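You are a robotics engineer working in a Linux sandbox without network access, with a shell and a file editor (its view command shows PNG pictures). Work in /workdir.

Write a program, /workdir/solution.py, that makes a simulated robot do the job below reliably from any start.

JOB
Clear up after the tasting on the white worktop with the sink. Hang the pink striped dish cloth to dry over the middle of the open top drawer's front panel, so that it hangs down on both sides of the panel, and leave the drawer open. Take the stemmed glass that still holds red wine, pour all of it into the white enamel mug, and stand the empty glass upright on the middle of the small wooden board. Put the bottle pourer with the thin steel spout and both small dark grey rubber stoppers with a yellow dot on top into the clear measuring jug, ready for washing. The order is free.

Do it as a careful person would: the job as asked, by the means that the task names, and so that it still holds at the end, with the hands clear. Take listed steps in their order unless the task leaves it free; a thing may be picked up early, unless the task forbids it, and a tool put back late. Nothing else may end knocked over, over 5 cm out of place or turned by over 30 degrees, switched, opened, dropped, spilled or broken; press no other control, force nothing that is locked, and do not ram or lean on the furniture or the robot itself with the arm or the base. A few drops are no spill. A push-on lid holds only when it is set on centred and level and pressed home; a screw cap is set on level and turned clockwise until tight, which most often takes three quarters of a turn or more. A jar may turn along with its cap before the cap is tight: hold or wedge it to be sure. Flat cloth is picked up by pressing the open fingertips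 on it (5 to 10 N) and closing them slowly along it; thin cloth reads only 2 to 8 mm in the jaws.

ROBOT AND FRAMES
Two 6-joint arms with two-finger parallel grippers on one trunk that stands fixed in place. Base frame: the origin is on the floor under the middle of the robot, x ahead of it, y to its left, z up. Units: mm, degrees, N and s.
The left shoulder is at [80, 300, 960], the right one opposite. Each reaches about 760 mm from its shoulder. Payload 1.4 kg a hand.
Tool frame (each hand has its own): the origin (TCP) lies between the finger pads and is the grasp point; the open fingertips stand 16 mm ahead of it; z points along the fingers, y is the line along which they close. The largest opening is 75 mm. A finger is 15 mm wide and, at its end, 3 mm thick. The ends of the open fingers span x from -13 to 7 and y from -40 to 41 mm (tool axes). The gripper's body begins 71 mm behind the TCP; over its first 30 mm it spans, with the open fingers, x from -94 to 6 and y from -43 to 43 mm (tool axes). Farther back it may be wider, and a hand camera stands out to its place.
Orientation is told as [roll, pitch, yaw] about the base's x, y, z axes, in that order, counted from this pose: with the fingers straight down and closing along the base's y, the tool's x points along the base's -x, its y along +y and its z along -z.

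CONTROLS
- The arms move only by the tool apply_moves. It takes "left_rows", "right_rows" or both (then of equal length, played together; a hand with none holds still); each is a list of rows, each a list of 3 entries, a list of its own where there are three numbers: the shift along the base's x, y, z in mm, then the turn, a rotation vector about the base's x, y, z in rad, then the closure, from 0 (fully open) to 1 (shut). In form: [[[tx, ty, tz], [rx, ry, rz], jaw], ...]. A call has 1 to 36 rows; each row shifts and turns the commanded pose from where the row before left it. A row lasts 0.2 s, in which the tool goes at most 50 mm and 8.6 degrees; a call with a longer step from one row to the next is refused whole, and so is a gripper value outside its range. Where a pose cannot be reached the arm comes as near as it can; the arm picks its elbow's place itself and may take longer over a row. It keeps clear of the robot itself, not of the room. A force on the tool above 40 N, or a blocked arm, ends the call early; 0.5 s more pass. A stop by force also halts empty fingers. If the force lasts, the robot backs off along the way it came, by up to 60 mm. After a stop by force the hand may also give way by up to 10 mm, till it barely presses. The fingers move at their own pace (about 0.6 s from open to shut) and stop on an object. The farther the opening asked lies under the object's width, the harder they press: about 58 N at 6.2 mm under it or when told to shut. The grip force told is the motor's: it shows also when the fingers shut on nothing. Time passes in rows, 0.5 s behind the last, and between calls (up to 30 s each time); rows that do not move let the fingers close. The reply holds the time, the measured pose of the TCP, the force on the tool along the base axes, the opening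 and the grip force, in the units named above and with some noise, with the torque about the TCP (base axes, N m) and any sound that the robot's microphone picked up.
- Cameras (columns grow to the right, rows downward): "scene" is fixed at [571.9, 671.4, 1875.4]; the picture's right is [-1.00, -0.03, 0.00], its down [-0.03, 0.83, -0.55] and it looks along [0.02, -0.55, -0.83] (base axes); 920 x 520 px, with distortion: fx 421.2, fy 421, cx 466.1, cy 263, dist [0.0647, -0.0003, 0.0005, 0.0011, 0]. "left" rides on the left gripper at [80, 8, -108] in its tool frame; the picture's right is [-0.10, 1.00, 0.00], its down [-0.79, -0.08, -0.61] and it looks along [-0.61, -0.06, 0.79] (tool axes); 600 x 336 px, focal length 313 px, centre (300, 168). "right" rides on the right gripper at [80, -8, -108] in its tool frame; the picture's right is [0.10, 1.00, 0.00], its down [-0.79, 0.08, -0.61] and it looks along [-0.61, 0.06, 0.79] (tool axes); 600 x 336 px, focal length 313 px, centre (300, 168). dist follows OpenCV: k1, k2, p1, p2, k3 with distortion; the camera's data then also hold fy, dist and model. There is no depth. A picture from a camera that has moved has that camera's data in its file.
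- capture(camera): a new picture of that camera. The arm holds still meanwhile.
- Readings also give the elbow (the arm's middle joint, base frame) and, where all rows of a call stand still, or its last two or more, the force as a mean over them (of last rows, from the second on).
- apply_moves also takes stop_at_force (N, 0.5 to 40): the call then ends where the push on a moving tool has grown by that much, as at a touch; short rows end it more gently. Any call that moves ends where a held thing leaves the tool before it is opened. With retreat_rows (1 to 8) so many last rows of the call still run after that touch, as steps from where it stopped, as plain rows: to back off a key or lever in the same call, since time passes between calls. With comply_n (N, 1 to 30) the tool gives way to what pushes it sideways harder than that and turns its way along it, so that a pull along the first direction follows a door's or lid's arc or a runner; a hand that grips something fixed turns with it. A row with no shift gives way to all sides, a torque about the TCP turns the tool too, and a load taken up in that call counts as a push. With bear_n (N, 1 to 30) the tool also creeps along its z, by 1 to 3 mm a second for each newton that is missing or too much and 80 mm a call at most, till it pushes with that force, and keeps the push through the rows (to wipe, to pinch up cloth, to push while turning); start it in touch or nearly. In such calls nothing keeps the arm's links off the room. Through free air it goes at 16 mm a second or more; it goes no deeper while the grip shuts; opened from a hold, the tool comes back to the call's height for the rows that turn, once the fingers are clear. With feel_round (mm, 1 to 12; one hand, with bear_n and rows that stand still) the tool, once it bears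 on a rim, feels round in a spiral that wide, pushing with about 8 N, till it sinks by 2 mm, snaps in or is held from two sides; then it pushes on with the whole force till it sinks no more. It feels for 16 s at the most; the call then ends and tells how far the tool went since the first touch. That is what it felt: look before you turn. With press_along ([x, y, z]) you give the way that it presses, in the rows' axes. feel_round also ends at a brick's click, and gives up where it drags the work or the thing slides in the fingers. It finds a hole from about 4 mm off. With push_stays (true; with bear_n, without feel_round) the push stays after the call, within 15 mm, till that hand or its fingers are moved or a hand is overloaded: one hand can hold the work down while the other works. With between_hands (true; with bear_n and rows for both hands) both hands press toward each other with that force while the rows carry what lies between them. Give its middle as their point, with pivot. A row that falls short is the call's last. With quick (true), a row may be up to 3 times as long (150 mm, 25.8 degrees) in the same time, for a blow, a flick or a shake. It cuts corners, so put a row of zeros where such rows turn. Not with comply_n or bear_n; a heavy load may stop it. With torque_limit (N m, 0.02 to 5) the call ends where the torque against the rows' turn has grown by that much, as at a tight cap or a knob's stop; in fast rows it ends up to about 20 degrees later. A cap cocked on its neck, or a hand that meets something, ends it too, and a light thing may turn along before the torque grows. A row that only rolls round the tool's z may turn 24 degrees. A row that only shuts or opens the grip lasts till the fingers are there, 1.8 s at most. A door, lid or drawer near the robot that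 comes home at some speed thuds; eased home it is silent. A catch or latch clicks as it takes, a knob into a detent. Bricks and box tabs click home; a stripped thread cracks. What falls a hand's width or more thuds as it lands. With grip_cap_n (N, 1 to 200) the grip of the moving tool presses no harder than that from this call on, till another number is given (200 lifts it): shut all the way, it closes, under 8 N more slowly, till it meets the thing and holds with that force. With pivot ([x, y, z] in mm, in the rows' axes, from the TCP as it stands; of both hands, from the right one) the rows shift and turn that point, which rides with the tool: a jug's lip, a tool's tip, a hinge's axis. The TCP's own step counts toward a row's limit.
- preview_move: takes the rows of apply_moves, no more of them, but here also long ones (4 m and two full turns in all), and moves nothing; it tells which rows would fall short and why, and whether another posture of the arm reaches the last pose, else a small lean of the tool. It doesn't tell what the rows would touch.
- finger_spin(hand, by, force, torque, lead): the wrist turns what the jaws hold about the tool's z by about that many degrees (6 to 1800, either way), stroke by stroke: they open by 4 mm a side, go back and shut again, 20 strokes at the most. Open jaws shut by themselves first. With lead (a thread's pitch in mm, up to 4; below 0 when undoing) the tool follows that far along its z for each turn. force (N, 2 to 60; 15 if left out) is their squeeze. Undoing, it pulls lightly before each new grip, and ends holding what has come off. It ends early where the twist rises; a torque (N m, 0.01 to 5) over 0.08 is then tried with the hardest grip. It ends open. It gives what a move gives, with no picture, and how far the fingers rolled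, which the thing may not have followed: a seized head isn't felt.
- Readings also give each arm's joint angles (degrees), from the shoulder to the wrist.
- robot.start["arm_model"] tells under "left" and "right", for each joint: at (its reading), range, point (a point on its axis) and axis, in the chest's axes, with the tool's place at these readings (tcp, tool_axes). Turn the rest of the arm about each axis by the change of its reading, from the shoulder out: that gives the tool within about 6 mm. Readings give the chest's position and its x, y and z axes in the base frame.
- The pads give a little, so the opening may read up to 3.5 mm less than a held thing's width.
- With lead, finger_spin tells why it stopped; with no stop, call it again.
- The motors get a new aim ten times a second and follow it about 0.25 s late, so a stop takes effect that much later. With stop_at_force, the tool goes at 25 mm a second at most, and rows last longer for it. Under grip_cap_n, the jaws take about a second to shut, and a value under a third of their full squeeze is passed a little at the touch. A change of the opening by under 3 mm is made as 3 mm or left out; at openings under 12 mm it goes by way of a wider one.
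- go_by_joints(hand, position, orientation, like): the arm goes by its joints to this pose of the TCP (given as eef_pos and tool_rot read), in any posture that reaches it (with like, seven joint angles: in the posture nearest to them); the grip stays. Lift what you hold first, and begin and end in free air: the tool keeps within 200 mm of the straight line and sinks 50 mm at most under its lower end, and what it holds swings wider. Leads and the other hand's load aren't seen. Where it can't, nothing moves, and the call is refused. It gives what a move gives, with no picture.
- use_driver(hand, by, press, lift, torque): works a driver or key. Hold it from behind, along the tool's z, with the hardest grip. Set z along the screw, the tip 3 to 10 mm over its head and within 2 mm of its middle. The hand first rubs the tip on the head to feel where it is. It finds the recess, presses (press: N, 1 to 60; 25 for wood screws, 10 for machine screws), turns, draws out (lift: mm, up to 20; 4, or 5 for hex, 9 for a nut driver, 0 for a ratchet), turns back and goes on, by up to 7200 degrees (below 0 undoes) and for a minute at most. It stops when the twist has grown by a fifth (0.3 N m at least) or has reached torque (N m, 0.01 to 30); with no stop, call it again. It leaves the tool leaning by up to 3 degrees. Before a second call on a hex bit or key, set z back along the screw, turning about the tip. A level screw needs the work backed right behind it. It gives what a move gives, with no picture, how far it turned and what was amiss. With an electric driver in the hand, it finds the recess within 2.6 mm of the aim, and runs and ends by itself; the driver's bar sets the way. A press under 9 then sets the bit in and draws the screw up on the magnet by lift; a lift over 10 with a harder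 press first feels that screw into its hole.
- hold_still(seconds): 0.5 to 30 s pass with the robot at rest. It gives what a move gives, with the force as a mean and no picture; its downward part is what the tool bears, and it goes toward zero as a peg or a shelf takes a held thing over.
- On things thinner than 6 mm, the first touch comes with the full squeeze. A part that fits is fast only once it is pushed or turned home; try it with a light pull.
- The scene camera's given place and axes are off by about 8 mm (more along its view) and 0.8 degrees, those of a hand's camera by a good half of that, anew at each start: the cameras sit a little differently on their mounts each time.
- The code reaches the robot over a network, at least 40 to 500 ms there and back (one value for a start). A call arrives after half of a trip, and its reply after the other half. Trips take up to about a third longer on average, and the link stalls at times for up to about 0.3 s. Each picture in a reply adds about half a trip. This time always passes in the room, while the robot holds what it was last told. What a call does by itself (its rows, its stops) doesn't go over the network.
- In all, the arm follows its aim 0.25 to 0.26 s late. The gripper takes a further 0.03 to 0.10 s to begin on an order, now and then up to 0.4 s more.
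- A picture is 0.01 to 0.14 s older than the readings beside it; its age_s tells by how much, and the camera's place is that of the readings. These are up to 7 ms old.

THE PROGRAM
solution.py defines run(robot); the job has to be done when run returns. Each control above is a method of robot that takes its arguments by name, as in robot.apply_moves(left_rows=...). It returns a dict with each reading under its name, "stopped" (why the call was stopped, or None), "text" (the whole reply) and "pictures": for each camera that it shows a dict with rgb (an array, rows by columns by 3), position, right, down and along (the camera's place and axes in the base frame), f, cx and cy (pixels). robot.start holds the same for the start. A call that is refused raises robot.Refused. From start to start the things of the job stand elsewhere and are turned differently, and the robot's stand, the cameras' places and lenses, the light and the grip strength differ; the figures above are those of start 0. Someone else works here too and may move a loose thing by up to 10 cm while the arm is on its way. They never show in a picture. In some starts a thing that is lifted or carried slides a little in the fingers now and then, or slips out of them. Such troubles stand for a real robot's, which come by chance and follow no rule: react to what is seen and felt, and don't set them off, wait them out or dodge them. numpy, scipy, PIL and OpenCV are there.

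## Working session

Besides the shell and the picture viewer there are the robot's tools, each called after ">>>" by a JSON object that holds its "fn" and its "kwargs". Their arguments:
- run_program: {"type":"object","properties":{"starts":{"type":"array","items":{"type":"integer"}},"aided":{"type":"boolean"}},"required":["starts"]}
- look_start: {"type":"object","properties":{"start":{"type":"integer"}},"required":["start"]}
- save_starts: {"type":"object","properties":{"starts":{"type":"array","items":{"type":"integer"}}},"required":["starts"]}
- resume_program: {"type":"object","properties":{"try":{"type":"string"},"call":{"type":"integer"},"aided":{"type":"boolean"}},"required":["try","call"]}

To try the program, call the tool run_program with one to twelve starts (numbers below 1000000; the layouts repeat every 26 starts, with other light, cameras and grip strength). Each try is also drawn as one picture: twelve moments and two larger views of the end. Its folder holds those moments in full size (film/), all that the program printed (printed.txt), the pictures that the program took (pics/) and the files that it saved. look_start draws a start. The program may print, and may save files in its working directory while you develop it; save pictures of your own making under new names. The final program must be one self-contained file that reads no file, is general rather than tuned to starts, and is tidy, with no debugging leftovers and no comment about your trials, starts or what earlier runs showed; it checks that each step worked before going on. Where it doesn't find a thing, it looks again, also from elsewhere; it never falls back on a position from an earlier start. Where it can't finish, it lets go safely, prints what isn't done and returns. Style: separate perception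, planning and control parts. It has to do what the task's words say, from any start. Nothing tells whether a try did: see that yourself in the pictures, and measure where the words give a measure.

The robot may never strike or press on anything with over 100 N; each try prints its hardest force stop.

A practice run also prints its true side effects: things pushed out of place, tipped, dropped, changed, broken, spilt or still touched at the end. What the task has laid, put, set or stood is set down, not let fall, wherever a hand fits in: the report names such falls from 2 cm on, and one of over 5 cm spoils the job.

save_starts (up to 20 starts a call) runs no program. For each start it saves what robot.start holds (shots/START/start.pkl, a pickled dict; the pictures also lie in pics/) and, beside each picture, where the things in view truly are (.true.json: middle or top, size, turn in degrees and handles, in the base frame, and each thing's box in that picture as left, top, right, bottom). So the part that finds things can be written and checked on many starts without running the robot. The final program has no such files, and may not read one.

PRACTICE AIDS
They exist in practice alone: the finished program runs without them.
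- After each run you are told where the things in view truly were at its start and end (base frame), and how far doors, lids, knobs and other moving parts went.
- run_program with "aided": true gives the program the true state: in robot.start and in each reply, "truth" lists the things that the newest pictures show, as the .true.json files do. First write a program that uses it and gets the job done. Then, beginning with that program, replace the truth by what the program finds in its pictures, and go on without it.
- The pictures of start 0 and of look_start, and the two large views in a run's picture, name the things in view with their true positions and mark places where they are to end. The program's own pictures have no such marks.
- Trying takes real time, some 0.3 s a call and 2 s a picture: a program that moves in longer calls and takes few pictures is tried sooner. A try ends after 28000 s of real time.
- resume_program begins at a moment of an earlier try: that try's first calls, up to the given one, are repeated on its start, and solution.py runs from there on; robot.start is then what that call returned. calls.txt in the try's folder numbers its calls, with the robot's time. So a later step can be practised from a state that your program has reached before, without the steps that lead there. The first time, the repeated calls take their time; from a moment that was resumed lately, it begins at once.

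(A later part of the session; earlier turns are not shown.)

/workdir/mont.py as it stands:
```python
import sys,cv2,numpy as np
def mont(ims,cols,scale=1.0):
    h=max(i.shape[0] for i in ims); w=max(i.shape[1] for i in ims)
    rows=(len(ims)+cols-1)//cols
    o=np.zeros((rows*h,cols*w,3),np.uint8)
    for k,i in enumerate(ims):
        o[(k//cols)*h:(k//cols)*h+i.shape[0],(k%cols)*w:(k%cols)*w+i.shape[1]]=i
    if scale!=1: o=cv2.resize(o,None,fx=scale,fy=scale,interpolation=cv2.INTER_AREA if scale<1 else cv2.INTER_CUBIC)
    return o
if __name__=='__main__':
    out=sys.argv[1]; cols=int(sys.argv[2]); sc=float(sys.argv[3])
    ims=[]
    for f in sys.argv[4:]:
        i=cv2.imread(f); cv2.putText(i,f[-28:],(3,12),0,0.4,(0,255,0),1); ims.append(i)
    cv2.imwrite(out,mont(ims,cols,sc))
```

>>> {"fn": "run_program", "kwargs": {"starts": [1,2,3,4,7], "aided": true}}

```text
start 1: the program ran to its end; ended at 61 s after 26 calls; force stops 0; side effects: none; picture: runs/009_start1/film.png
truly, at the start (base frame, mm): dish cloth middle [721.0, -199.0, 911.0], its own corners [[563.0, -354.0, 907.0], [865.0, -357.0, 911.0], [873.0, -53.0, 911.0], [571.0, -51.0, 910.0]], 100% lying open; used tasting glass middle [650.0, 200.0, 986.0], turned 0.0 degrees; enamel mug middle [785.0, 190.0, 950.0], turned 0.0 degrees; wooden box lid middle [649.0, 60.0, 915.0], turned 176.0 degrees; vacuum stopper middle [610.0, 280.0, 927.0], turned 0.0 degrees; measuring jug middle [626.0, 475.0, 984.0], turned 90.0 degrees; vacuum stopper middle [610.0, 340.0, 927.0], turned 0.0 degrees; bottle pourer middle [687.0, 310.0, 948.0], turned 0.0 degrees; top drawer middle [674.0, -209.0, 787.0], slid to 150.0 (shut 0.0, open 475.0); opened wine bottle middle [355.0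, -665.0, 1030.0], turned 180.0 degrees; opened wine bottle middle [245.0, -665.0, 1030.0], turned 180.0 degrees
truly, at the end (base frame, mm): dish cloth middle [471.0, -192.0, 826.0], its own corners [[417.0, -224.0, 784.0], [574.0, -252.0, 769.0], [500.0, -72.0, 770.0], [418.0, -163.0, 737.0]], 30% lying open; used tasting glass middle [650.0, 200.0, 986.0], turned 0.0 degrees; enamel mug middle [785.0, 190.0, 950.0], turned 0.0 degrees; wooden box lid middle [649.0, 60.0, 915.0], turned 176.0 degrees; vacuum stopper middle [610.0, 280.0, 927.0], turned 0.0 degrees; measuring jug middle [626.0, 475.0, 984.0], turned 90.0 degrees; vacuum stopper middle [610.0, 340.0, 927.0], turned 0.0 degrees; bottle pourer middle [687.0, 310.0, 948.0], turned 0.0 degrees; top drawer middle [674.0, -209.0, 787.0], slid to 150.0 (shut 0.0, open 475.0)
truly, parts that move: top drawer slides from 0 (shut) to 475 (open) mm: 150 at the start, 150 to 150 on the way, 150 at the end; second drawer slides from 0 (shut) to 475 (open) mm: 0 at the start, 0 to 0 on the way, 0 at the end; kettle switch turns from 0 (shut) to 14 (open) degrees: 0 at the start, 0 to 0 on the way, 0 at the end
right calib [ 0.8 -0.7 -0.   1.1  3.8 -2.6  0.5  0.3  0.8 -0.7  1.4  2.7 -2.7 -0.6  8.3  0.2  0.1 -0.1] 4 res [ 0.6  2.5  1.2 15.7] 5.8
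 err [ 2.3 -0.4  7.3] lagq [-0.1 -0.9  0.5 -0.9  0.1  0. ] trim [ 0.1 -0.6  0.1 -0.3 -0.2 -0.1] w 74.9 F [7.4 1.1 2.1]
-6 err [-0.4 -0.5  5.4] lagq [ 0.  -0.9  0.7 -0.4  0.2 -0.2] trim [ 0.1 -0.6  0.1 -0.3 -0.2 -0.1] w 74.9 F [-5.1 -1.3  1.9]
5.9
 err [ 1.6 -0.5  1.3] lagq [-0.1 -0.  -0.5  0.5  0.1 -0.2] trim [ 0.  -0.1  0.  -0.  -0.  -0. ] w 5.6 F [-0.7  0.   2. ]
Traceback (most recent call last):
  File "solution.py", line 583, in run
    try: experiment(robot)
         ~~~~~~~~~~^^^^^^^
  File "solution.py", line 608, in experiment
    R.move(Pose([480,-209,1050],tool_rotation(0,15)),speed=15); R.look()
    ~~~~~~^^^^^^^^^^^^^^^^^^^^^^^^^^^^^^^^^^^^^^^^^^^^^^^^^^^^
  File "solution.py", line 513, in move
    stopped = self.follow(waypoints, **options)
  File "solution.py", line 488, in follow
    raise StepFailed(f"the {self.side} arm cannot reach {np.round(waypoints[-1].position)}")
<run_path>.StepFailed: the right arm cannot reach [ 480. -209. 1050.]

start 2: the program ran to its end; ended at 49 s after 23 calls; force stops 0; side effects: none; picture: runs/009_start2/film.png
truly, at the start (base frame, mm): dish cloth middle [721.0, -199.0, 911.0], its own corners [[563.0, -354.0, 907.0], [865.0, -357.0, 911.0], [873.0, -53.0, 911.0], [571.0, -51.0, 910.0]], 100% lying open; used tasting glass middle [650.0, 200.0, 986.0], turned 0.0 degrees; enamel mug middle [785.0, 190.0, 950.0], turned 0.0 degrees; wooden box lid middle [713.0, 52.0, 915.0], turned 180.0 degrees; vacuum stopper middle [610.0, 280.0, 927.0], turned 0.0 degrees; measuring jug middle [626.0, 475.0, 984.0], turned 90.0 degrees; vacuum stopper middle [610.0, 340.0, 927.0], turned 0.0 degrees; bottle pourer middle [687.0, 310.0, 948.0], turned 0.0 degrees; top drawer middle [674.0, -209.0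, 787.0], slid to 150.0 (shut 0.0, open 475.0); opened wine bottle middle [355.0, -665.0, 1030.0], turned 180.0 degrees; opened wine bottle middle [245.0, -665.0, 1030.0], turned 180.0 degrees
truly, at the end (base frame, mm): dish cloth middle [467.0, -213.0, 824.0], its own corners [[424.0, -247.0, 723.0], [505.0, -345.0, 787.0], [555.0, -134.0, 768.0], [413.0, -107.0, 826.0]], 29% lying open; used tasting glass middle [650.0, 200.0, 986.0], turned 0.0 degrees; enamel mug middle [785.0, 190.0, 950.0], turned 0.0 degrees; wooden box lid middle [713.0, 52.0, 915.0], turned 180.0 degrees; vacuum stopper middle [610.0, 280.0, 927.0], turned 0.0 degrees; measuring jug middle [626.0, 475.0, 984.0], turned 90.0 degrees; vacuum stopper middle [610.0, 340.0, 927.0], turned 0.0 degrees; bottle pourer middle [687.0, 310.0, 948.0], turned 0.0 degrees; top drawer middle [674.0, -209.0, 787.0], slid to 150.0 (shut 0.0, open 475.0)
truly, parts that move: top drawer slides from 0 (shut) to 475 (open) mm: 150 at the start, 150 to 150 on the way, 150 at the end; second drawer slides from 0 (shut) to 475 (open) mm: 0 at the start, 0 to 0 on the way, 0 at the end; kettle switch turns from 0 (shut) to 14 (open) degrees: 0 at the start, 0 to 0 on the way, 0 at the end
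right calib [ 0.3 -0.6 -0.  -1.5  2.3 -0.4  0.6  0.4  0.9 -2.8  3.4  0.8 -1.7  0.2 -0.9 -0.1  0.1  0.1] 1 res [0.2] 2.7
 err [ 2.9 -0.5  0.3] lagq [-0.   0.6 -1.1  0.2  0.3  0. ] trim [ 0.1  0.8 -1.4  0.7  0.3 -0. ] w 44.9 F [7.2 1.6 1.8]
-6 err [ 0.6 -1.3 -1.4] lagq [-0.1  0.5 -0.6  0.4  0.2 -0.1] trim [ 0.1  0.8 -1.4  0.7  0.3 -0. ] w 44.9 F [-8.  -1.2  2.1]
2.0
 err [ 1.7 -0.8  0.9] lagq [-0.1  0.1 -0.7  0.8  0.2 -0.2] trim [ 0.   0.1 -0.2  0.1  0.  -0. ] w 2.0 F [-1.   0.5  1.8]
Traceback (most recent call last):
  File "solution.py", line 583, in run
    try: experiment(robot)
         ~~~~~~~~~~^^^^^^^
  File "solution.py", line 608, in experiment
    R.move(Pose([480,-209,1050],tool_rotation(0,15)),speed=15); R.look()
    ~~~~~~^^^^^^^^^^^^^^^^^^^^^^^^^^^^^^^^^^^^^^^^^^^^^^^^^^^^
  File "solution.py", line 513, in move
    stopped = self.follow(waypoints, **options)
  File "solution.py", line 488, in follow
    raise StepFailed(f"the {self.side} arm cannot reach {np.round(waypoints[-1].position)}")
<run_path>.StepFailed: the right arm cannot reach [ 480. -209. 1050.]

start 3: the program ran to its end; ended at 57 s after 27 calls; force stops 0; side effects: none; picture: runs/009_start3/film.png
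truly, at the start (base frame, mm): dish cloth middle [721.0, -199.0, 911.0], its own corners [[563.0, -354.0, 907.0], [865.0, -357.0, 911.0], [873.0, -53.0, 911.0], [571.0, -51.0, 910.0]], 100% lying open; used tasting glass middle [650.0, 200.0, 986.0], turned 0.0 degrees; enamel mug middle [785.0, 190.0, 950.0], turned 0.0 degrees; wooden box lid middle [705.0, 46.0, 915.0], turned 80.0 degrees; vacuum stopper middle [610.0, 280.0, 927.0], turned 0.0 degrees; measuring jug middle [626.0, 475.0, 984.0], turned 90.0 degrees; vacuum stopper middle [610.0, 340.0, 927.0], turned 0.0 degrees; bottle pourer middle [687.0, 310.0, 948.0], turned 0.0 degrees; top drawer middle [674.0, -209.0, 787.0], slid to 150.0 (shut 0.0, open 475.0); opened wine bottle middle [355.0, -665.0, 1030.0], turned 180.0 degrees; opened wine bottle middle [245.0, -665.0, 1030.0], turned 180.0 degrees
truly, at the end (base frame, mm): dish cloth middle [465.0, -201.0, 823.0], its own corners [[416.0, -297.0, 738.0], [538.0, -281.0, 768.0], [522.0, -138.0, 768.0], [430.0, -162.0, 735.0]], 23% lying open; used tasting glass middle [650.0, 200.0, 986.0], turned 0.0 degrees; enamel mug middle [785.0, 190.0, 950.0], turned 0.0 degrees; wooden box lid middle [705.0, 46.0, 915.0], turned 80.0 degrees; vacuum stopper middle [610.0, 280.0, 927.0], turned 0.0 degrees; measuring jug middle [626.0, 475.0, 984.0], turned 90.0 degrees; vacuum stopper middle [610.0, 340.0, 927.0], turned 0.0 degrees; bottle pourer middle [687.0, 310.0, 948.0], turned 0.0 degrees; top drawer middle [674.0, -209.0, 787.0], slid to 150.0 (shut 0.0, open 475.0)
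truly, parts that move: top drawer slides from 0 (shut) to 475 (open) mm: 150 at the start, 150 to 150 on the way, 150 at the end; second drawer slides from 0 (shut) to 475 (open) mm: 0 at the start, 0 to 0 on the way, 0 at the end; kettle switch turns from 0 (shut) to 14 (open) degrees: 0 at the start, 0 to 0 on the way, 0 at the end
right calib [-0.3 -0.6 -0.1 -2.4  0.9  1.   0.6  0.4  0.8 -8.   1.4  2.4  3.9  0.7  6.3  0.1  0.3 -0.1] 4 res [ 0.6  1.  11.1  4.7] 5.8
 err [-0.5  0.7  2. ] lagq [ 0.1  0.3 -1.2  1.1  0.  -0.1] trim [ 0.2 -0.3 -0.5  0.4 -0.1 -0.2] w 44.8 F [6.3 1.1 1. ]
-6 err [-2.  -0.1  0.4] lagq [ 0.1 -0.9  1.5 -0.8  0.1 -0.2] trim [ 0.2 -0.3 -0.5  0.4 -0.1 -0.2] w 44.8 F [3.4 0.5 4.9]
2.3
 err [ 0.6 -0.3  0.6] lagq [-0.1 -0.  -0.3  0.4 -0.  -0.1] trim [ 0.  -0.  -0.1  0.  -0.  -0. ] w 2.3 F [0.1 1.2 1.7]
Traceback (most recent call last):
  File "solution.py", line 583, in run
    try: experiment(robot)
         ~~~~~~~~~~^^^^^^^
  File "solution.py", line 608, in experiment
    R.move(Pose([480,-209,1050],tool_rotation(0,15)),speed=15); R.look()
    ~~~~~~^^^^^^^^^^^^^^^^^^^^^^^^^^^^^^^^^^^^^^^^^^^^^^^^^^^^
  File "solution.py", line 513, in move
    stopped = self.follow(waypoints, **options)
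  File "solution.py", line 488, in follow
    raise StepFailed(f"the {self.side} arm cannot reach {np.round(waypoints[-1].position)}")
<run_path>.StepFailed: the right arm cannot reach [ 480. -209. 1050.]

start 4: the program ran to its end; ended at 55 s after 27 calls; force stops 0; side effects: none; picture: runs/009_start4/film.png
truly, at the start (base frame, mm): dish cloth middle [721.0, -199.0, 911.0], its own corners [[563.0, -354.0, 907.0], [865.0, -357.0, 911.0], [873.0, -53.0, 911.0], [571.0, -51.0, 910.0]], 100% lying open; used tasting glass middle [650.0, 200.0, 986.0], turned 0.0 degrees; enamel mug middle [785.0, 190.0, 950.0], turned 0.0 degrees; wooden box lid middle [675.0, 41.0, 915.0], turned 0.0 degrees; vacuum stopper middle [610.0, 280.0, 927.0], turned 0.0 degrees; measuring jug middle [626.0, 475.0, 984.0], turned 90.0 degrees; vacuum stopper middle [610.0, 340.0, 927.0], turned 0.0 degrees; bottle pourer middle [687.0, 310.0, 948.0], turned 0.0 degrees; top drawer middle [674.0, -209.0, 787.0], slid to 150.0 (shut 0.0, open 475.0); opened wine bottle middle [355.0, -665.0, 1030.0], turned 180.0 degrees; opened wine bottle middle [245.0, -665.0, 1030.0], turned 180.0 degrees
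truly, at the end (base frame, mm): dish cloth middle [474.0, -220.0, 822.0], its own corners [[422.0, -333.0, 726.0], [522.0, -358.0, 768.0], [565.0, -118.0, 768.0], [463.0, -118.0, 807.0]], 38% lying open; used tasting glass middle [650.0, 200.0, 986.0], turned 0.0 degrees; enamel mug middle [785.0, 190.0, 950.0], turned 0.0 degrees; wooden box lid middle [675.0, 41.0, 915.0], turned 0.0 degrees; vacuum stopper middle [610.0, 280.0, 927.0], turned 0.0 degrees; measuring jug middle [626.0, 475.0, 984.0], turned 90.0 degrees; vacuum stopper middle [610.0, 340.0, 927.0], turned 0.0 degrees; bottle pourer middle [687.0, 310.0, 948.0], turned 0.0 degrees; top drawer middle [674.0, -209.0, 787.0], slid to 150.0 (shut 0.0, open 475.0)
truly, parts that move: top drawer slides from 0 (shut) to 475 (open) mm: 150 at the start, 150 to 150 on the way, 150 at the end; second drawer slides from 0 (shut) to 475 (open) mm: 0 at the start, 0 to 0 on the way, 0 at the end; kettle switch turns from 0 (shut) to 14 (open) degrees: 0 at the start, 0 to 0 on the way, 0 at the end
right calib [-0.1 -0.5  0.   1.8 -0.  -2.1  0.5  0.3  0.6  7.1  0.6 -0.9 -4.7  2.8  4.2 -0.  -0.2  0.1] 4 res [ 0.8  0.3  1.7 21. ] 5.8
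 err [2.  1.  3.3] lagq [ 0.1 -0.1 -0.5 -0.1  0.   0.1] trim [ 0.1 -0.3  0.2 -0.2  0.  -0. ] w 45.1 F [7.2 1.5 1.4]
-6 err [0.3 1.1 1.4] lagq [ 0.1 -0.4  0.6 -0.6  0.1  0.1] trim [ 0.1 -0.3  0.2 -0.2  0.  -0. ] w 45.1 F [ 0.2 -0.7  4.9]
2.0
 err [-0.7 -0.2  0.6] lagq [ 0.1 -0.3  0.2 -0.   0.1 -0.2] trim [ 0. -0.  0. -0.  0. -0.] w 2.0 F [-0.4  0.9  1.8]
Traceback (most recent call last):
  File "solution.py", line 583, in run
    try: experiment(robot)
         ~~~~~~~~~~^^^^^^^
  File "solution.py", line 608, in experiment
    R.move(Pose([480,-209,1050],tool_rotation(0,15)),speed=15); R.look()
    ~~~~~~^^^^^^^^^^^^^^^^^^^^^^^^^^^^^^^^^^^^^^^^^^^^^^^^^^^^
  File "solution.py", line 513, in move
    stopped = self.follow(waypoints, **options)
  File "solution.py", line 488, in follow
    raise StepFailed(f"the {self.side} arm cannot reach {np.round(waypoints[-1].position)}")
<run_path>.StepFailed: the right arm cannot reach [ 480. -209. 1050.]

start 7: the program ran to its end; ended at 61 s after 24 calls; force stops 0; side effects: none; picture: runs/009_start7/film.png
truly, at the start (base frame, mm): dish cloth middle [721.0, -199.0, 911.0], its own corners [[563.0, -354.0, 907.0], [865.0, -357.0, 911.0], [873.0, -53.0, 911.0], [571.0, -51.0, 910.0]], 100% lying open; used tasting glass middle [650.0, 200.0, 986.0], turned 0.0 degrees; enamel mug middle [785.0, 190.0, 950.0], turned 0.0 degrees; wooden box lid middle [704.0, 34.0, 915.0], turned -20.0 degrees; vacuum stopper middle [610.0, 280.0, 927.0], turned 0.0 degrees; measuring jug middle [626.0, 475.0, 984.0], turned 90.0 degrees; vacuum stopper middle [610.0, 340.0, 927.0], turned 0.0 degrees; bottle pourer middle [687.0, 310.0, 948.0], turned 0.0 degrees; top drawer middle [674.0, -209.0, 787.0],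 slid to 150.0 (shut 0.0, open 475.0); opened wine bottle middle [355.0, -665.0, 1030.0], turned 180.0 degrees; opened wine bottle middle [245.0, -665.0, 1030.0], turned 180.0 degrees
truly, at the end (base frame, mm): dish cloth middle [467.0, -203.0, 820.0], its own corners [[426.0, -288.0, 726.0], [520.0, -304.0, 768.0], [549.0, -104.0, 768.0], [424.0, -185.0, 779.0]], 30% lying open; used tasting glass middle [650.0, 200.0, 986.0], turned 0.0 degrees; enamel mug middle [785.0, 190.0, 950.0], turned 0.0 degrees; wooden box lid middle [704.0, 34.0, 915.0], turned -20.0 degrees; vacuum stopper middle [610.0, 280.0, 927.0], turned 0.0 degrees; measuring jug middle [626.0, 475.0, 984.0], turned 90.0 degrees; vacuum stopper middle [610.0, 340.0, 927.0], turned 0.0 degrees; bottle pourer middle [687.0, 310.0, 948.0], turned 0.0 degrees; top drawer middle [674.0, -209.0, 787.0], slid to 150.0 (shut 0.0, open 475.0)
truly, parts that move: top drawer slides from 0 (shut) to 475 (open) mm: 150 at the start, 150 to 150 on the way, 150 at the end; second drawer slides from 0 (shut) to 475 (open) mm: 0 at the start, 0 to 0 on the way, 0 at the end; kettle switch turns from 0 (shut) to 14 (open) degrees: 0 at the start, 0 to 0 on the way, 0 at the end
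right calib [-0.2 -0.6 -0.   0.3 -1.   0.8  0.5  0.3  0.7  2.4 -1.6  0.9 -0.5 -1.6 -8.5  0.2  0.1  0.1] 1 res [0.] 5.7
 err [ 0.4 -0.6  3.3] lagq [-0.1 -0.7  0.6 -0.6  0.   0.2] trim [-0.  -0.6  0.4 -0.4 -0.1 -0. ] w 30.6 F [4.3 2.  1. ]
-6 err [-0.9 -0.4  1.8] lagq [-0.1 -0.8  1.2 -0.8 -0.1  0. ] trim [-0.  -0.6  0.4 -0.4 -0.1 -0. ] w 30.6 F [4.7 0.6 6.7]
1.8
 err [-0.8 -1.6  1.3] lagq [-0.2 -0.5 -0.   0.7  0.  -0.2] trim [-0.  -0.1  0.  -0.1 -0.  -0. ] w 1.8 F [-0.4 -0.6  2.7]
Traceback (most recent call last):
  File "solution.py", line 583, in run
    try: experiment(robot)
         ~~~~~~~~~~^^^^^^^
  File "solution.py", line 608, in experiment
    R.move(Pose([480,-209,1050],tool_rotation(0,15)),speed=15); R.look()
    ~~~~~~^^^^^^^^^^^^^^^^^^^^^^^^^^^^^^^^^^^^^^^^^^^^^^^^^^^^
  File "solution.py", line 513, in move
    stopped = self.follow(waypoints, **options)
  File "solution.py", line 488, in follow
    raise StepFailed(f"the {self.side} arm cannot reach {np.round(waypoints[-1].position)}")
<run_path>.StepFailed: the right arm cannot reach [ 480. -209. 1050.]
```

```bash
cd /workdir; python3 mont.py v/a.png 3 0.85 $(for s in 1 2 3 4 7; do ls runs/009_start$s/pics/*_right.png | tail -1; done) $(ls runs/008_start9/pics/*_right.png | tail -1); python3 mont.py v/b.png 2 0.9 $(ls runs/008_start9/pics/*_right.png | tail -4)
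```

```text
(no output)
```

View /workdir/v/a.png

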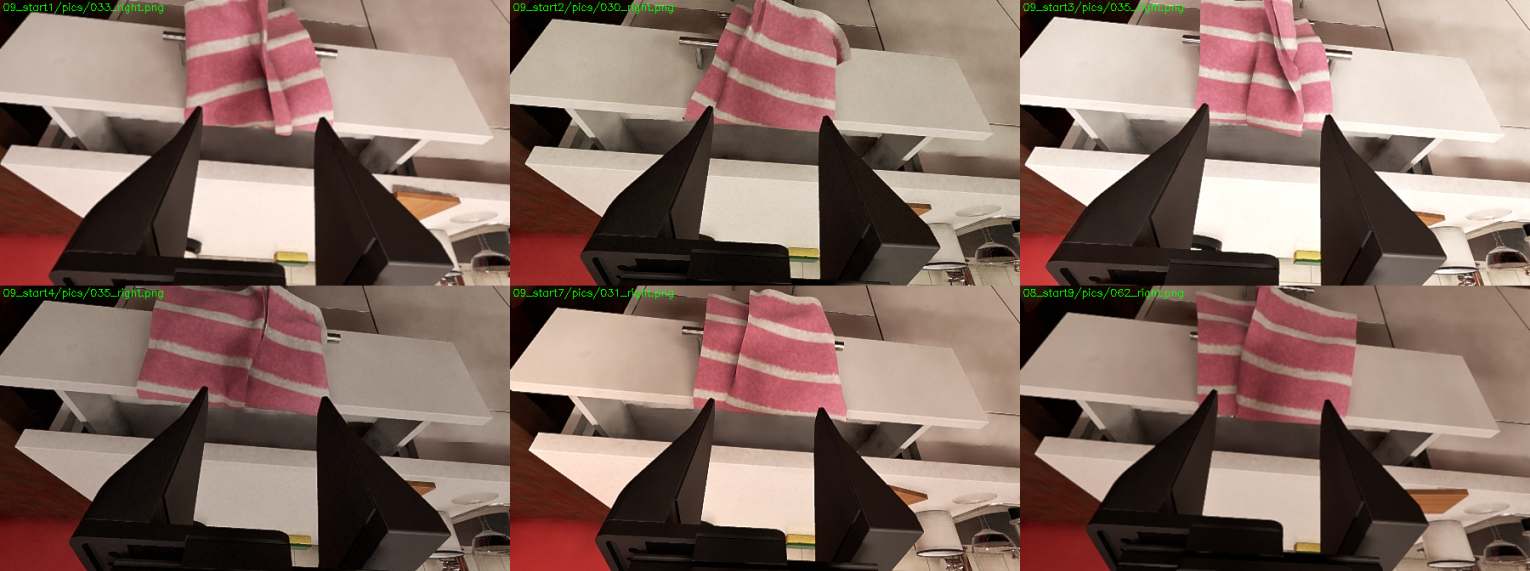

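```bash
cd /workdir; python3 - <<'E'
import cv2,glob
from mont import mont
f=sorted(glob.glob('runs/007_start9/pics/*_left.png'))[1:5]+sorted(glob.glob('runs/005_start3/pics/*_left.png'))[1:3]
cv2.imwrite('v/a.png',mont([cv2.imread(x)[::-1,::-1] for x in f],2,1.4))
E
```

```text
(no output)
```

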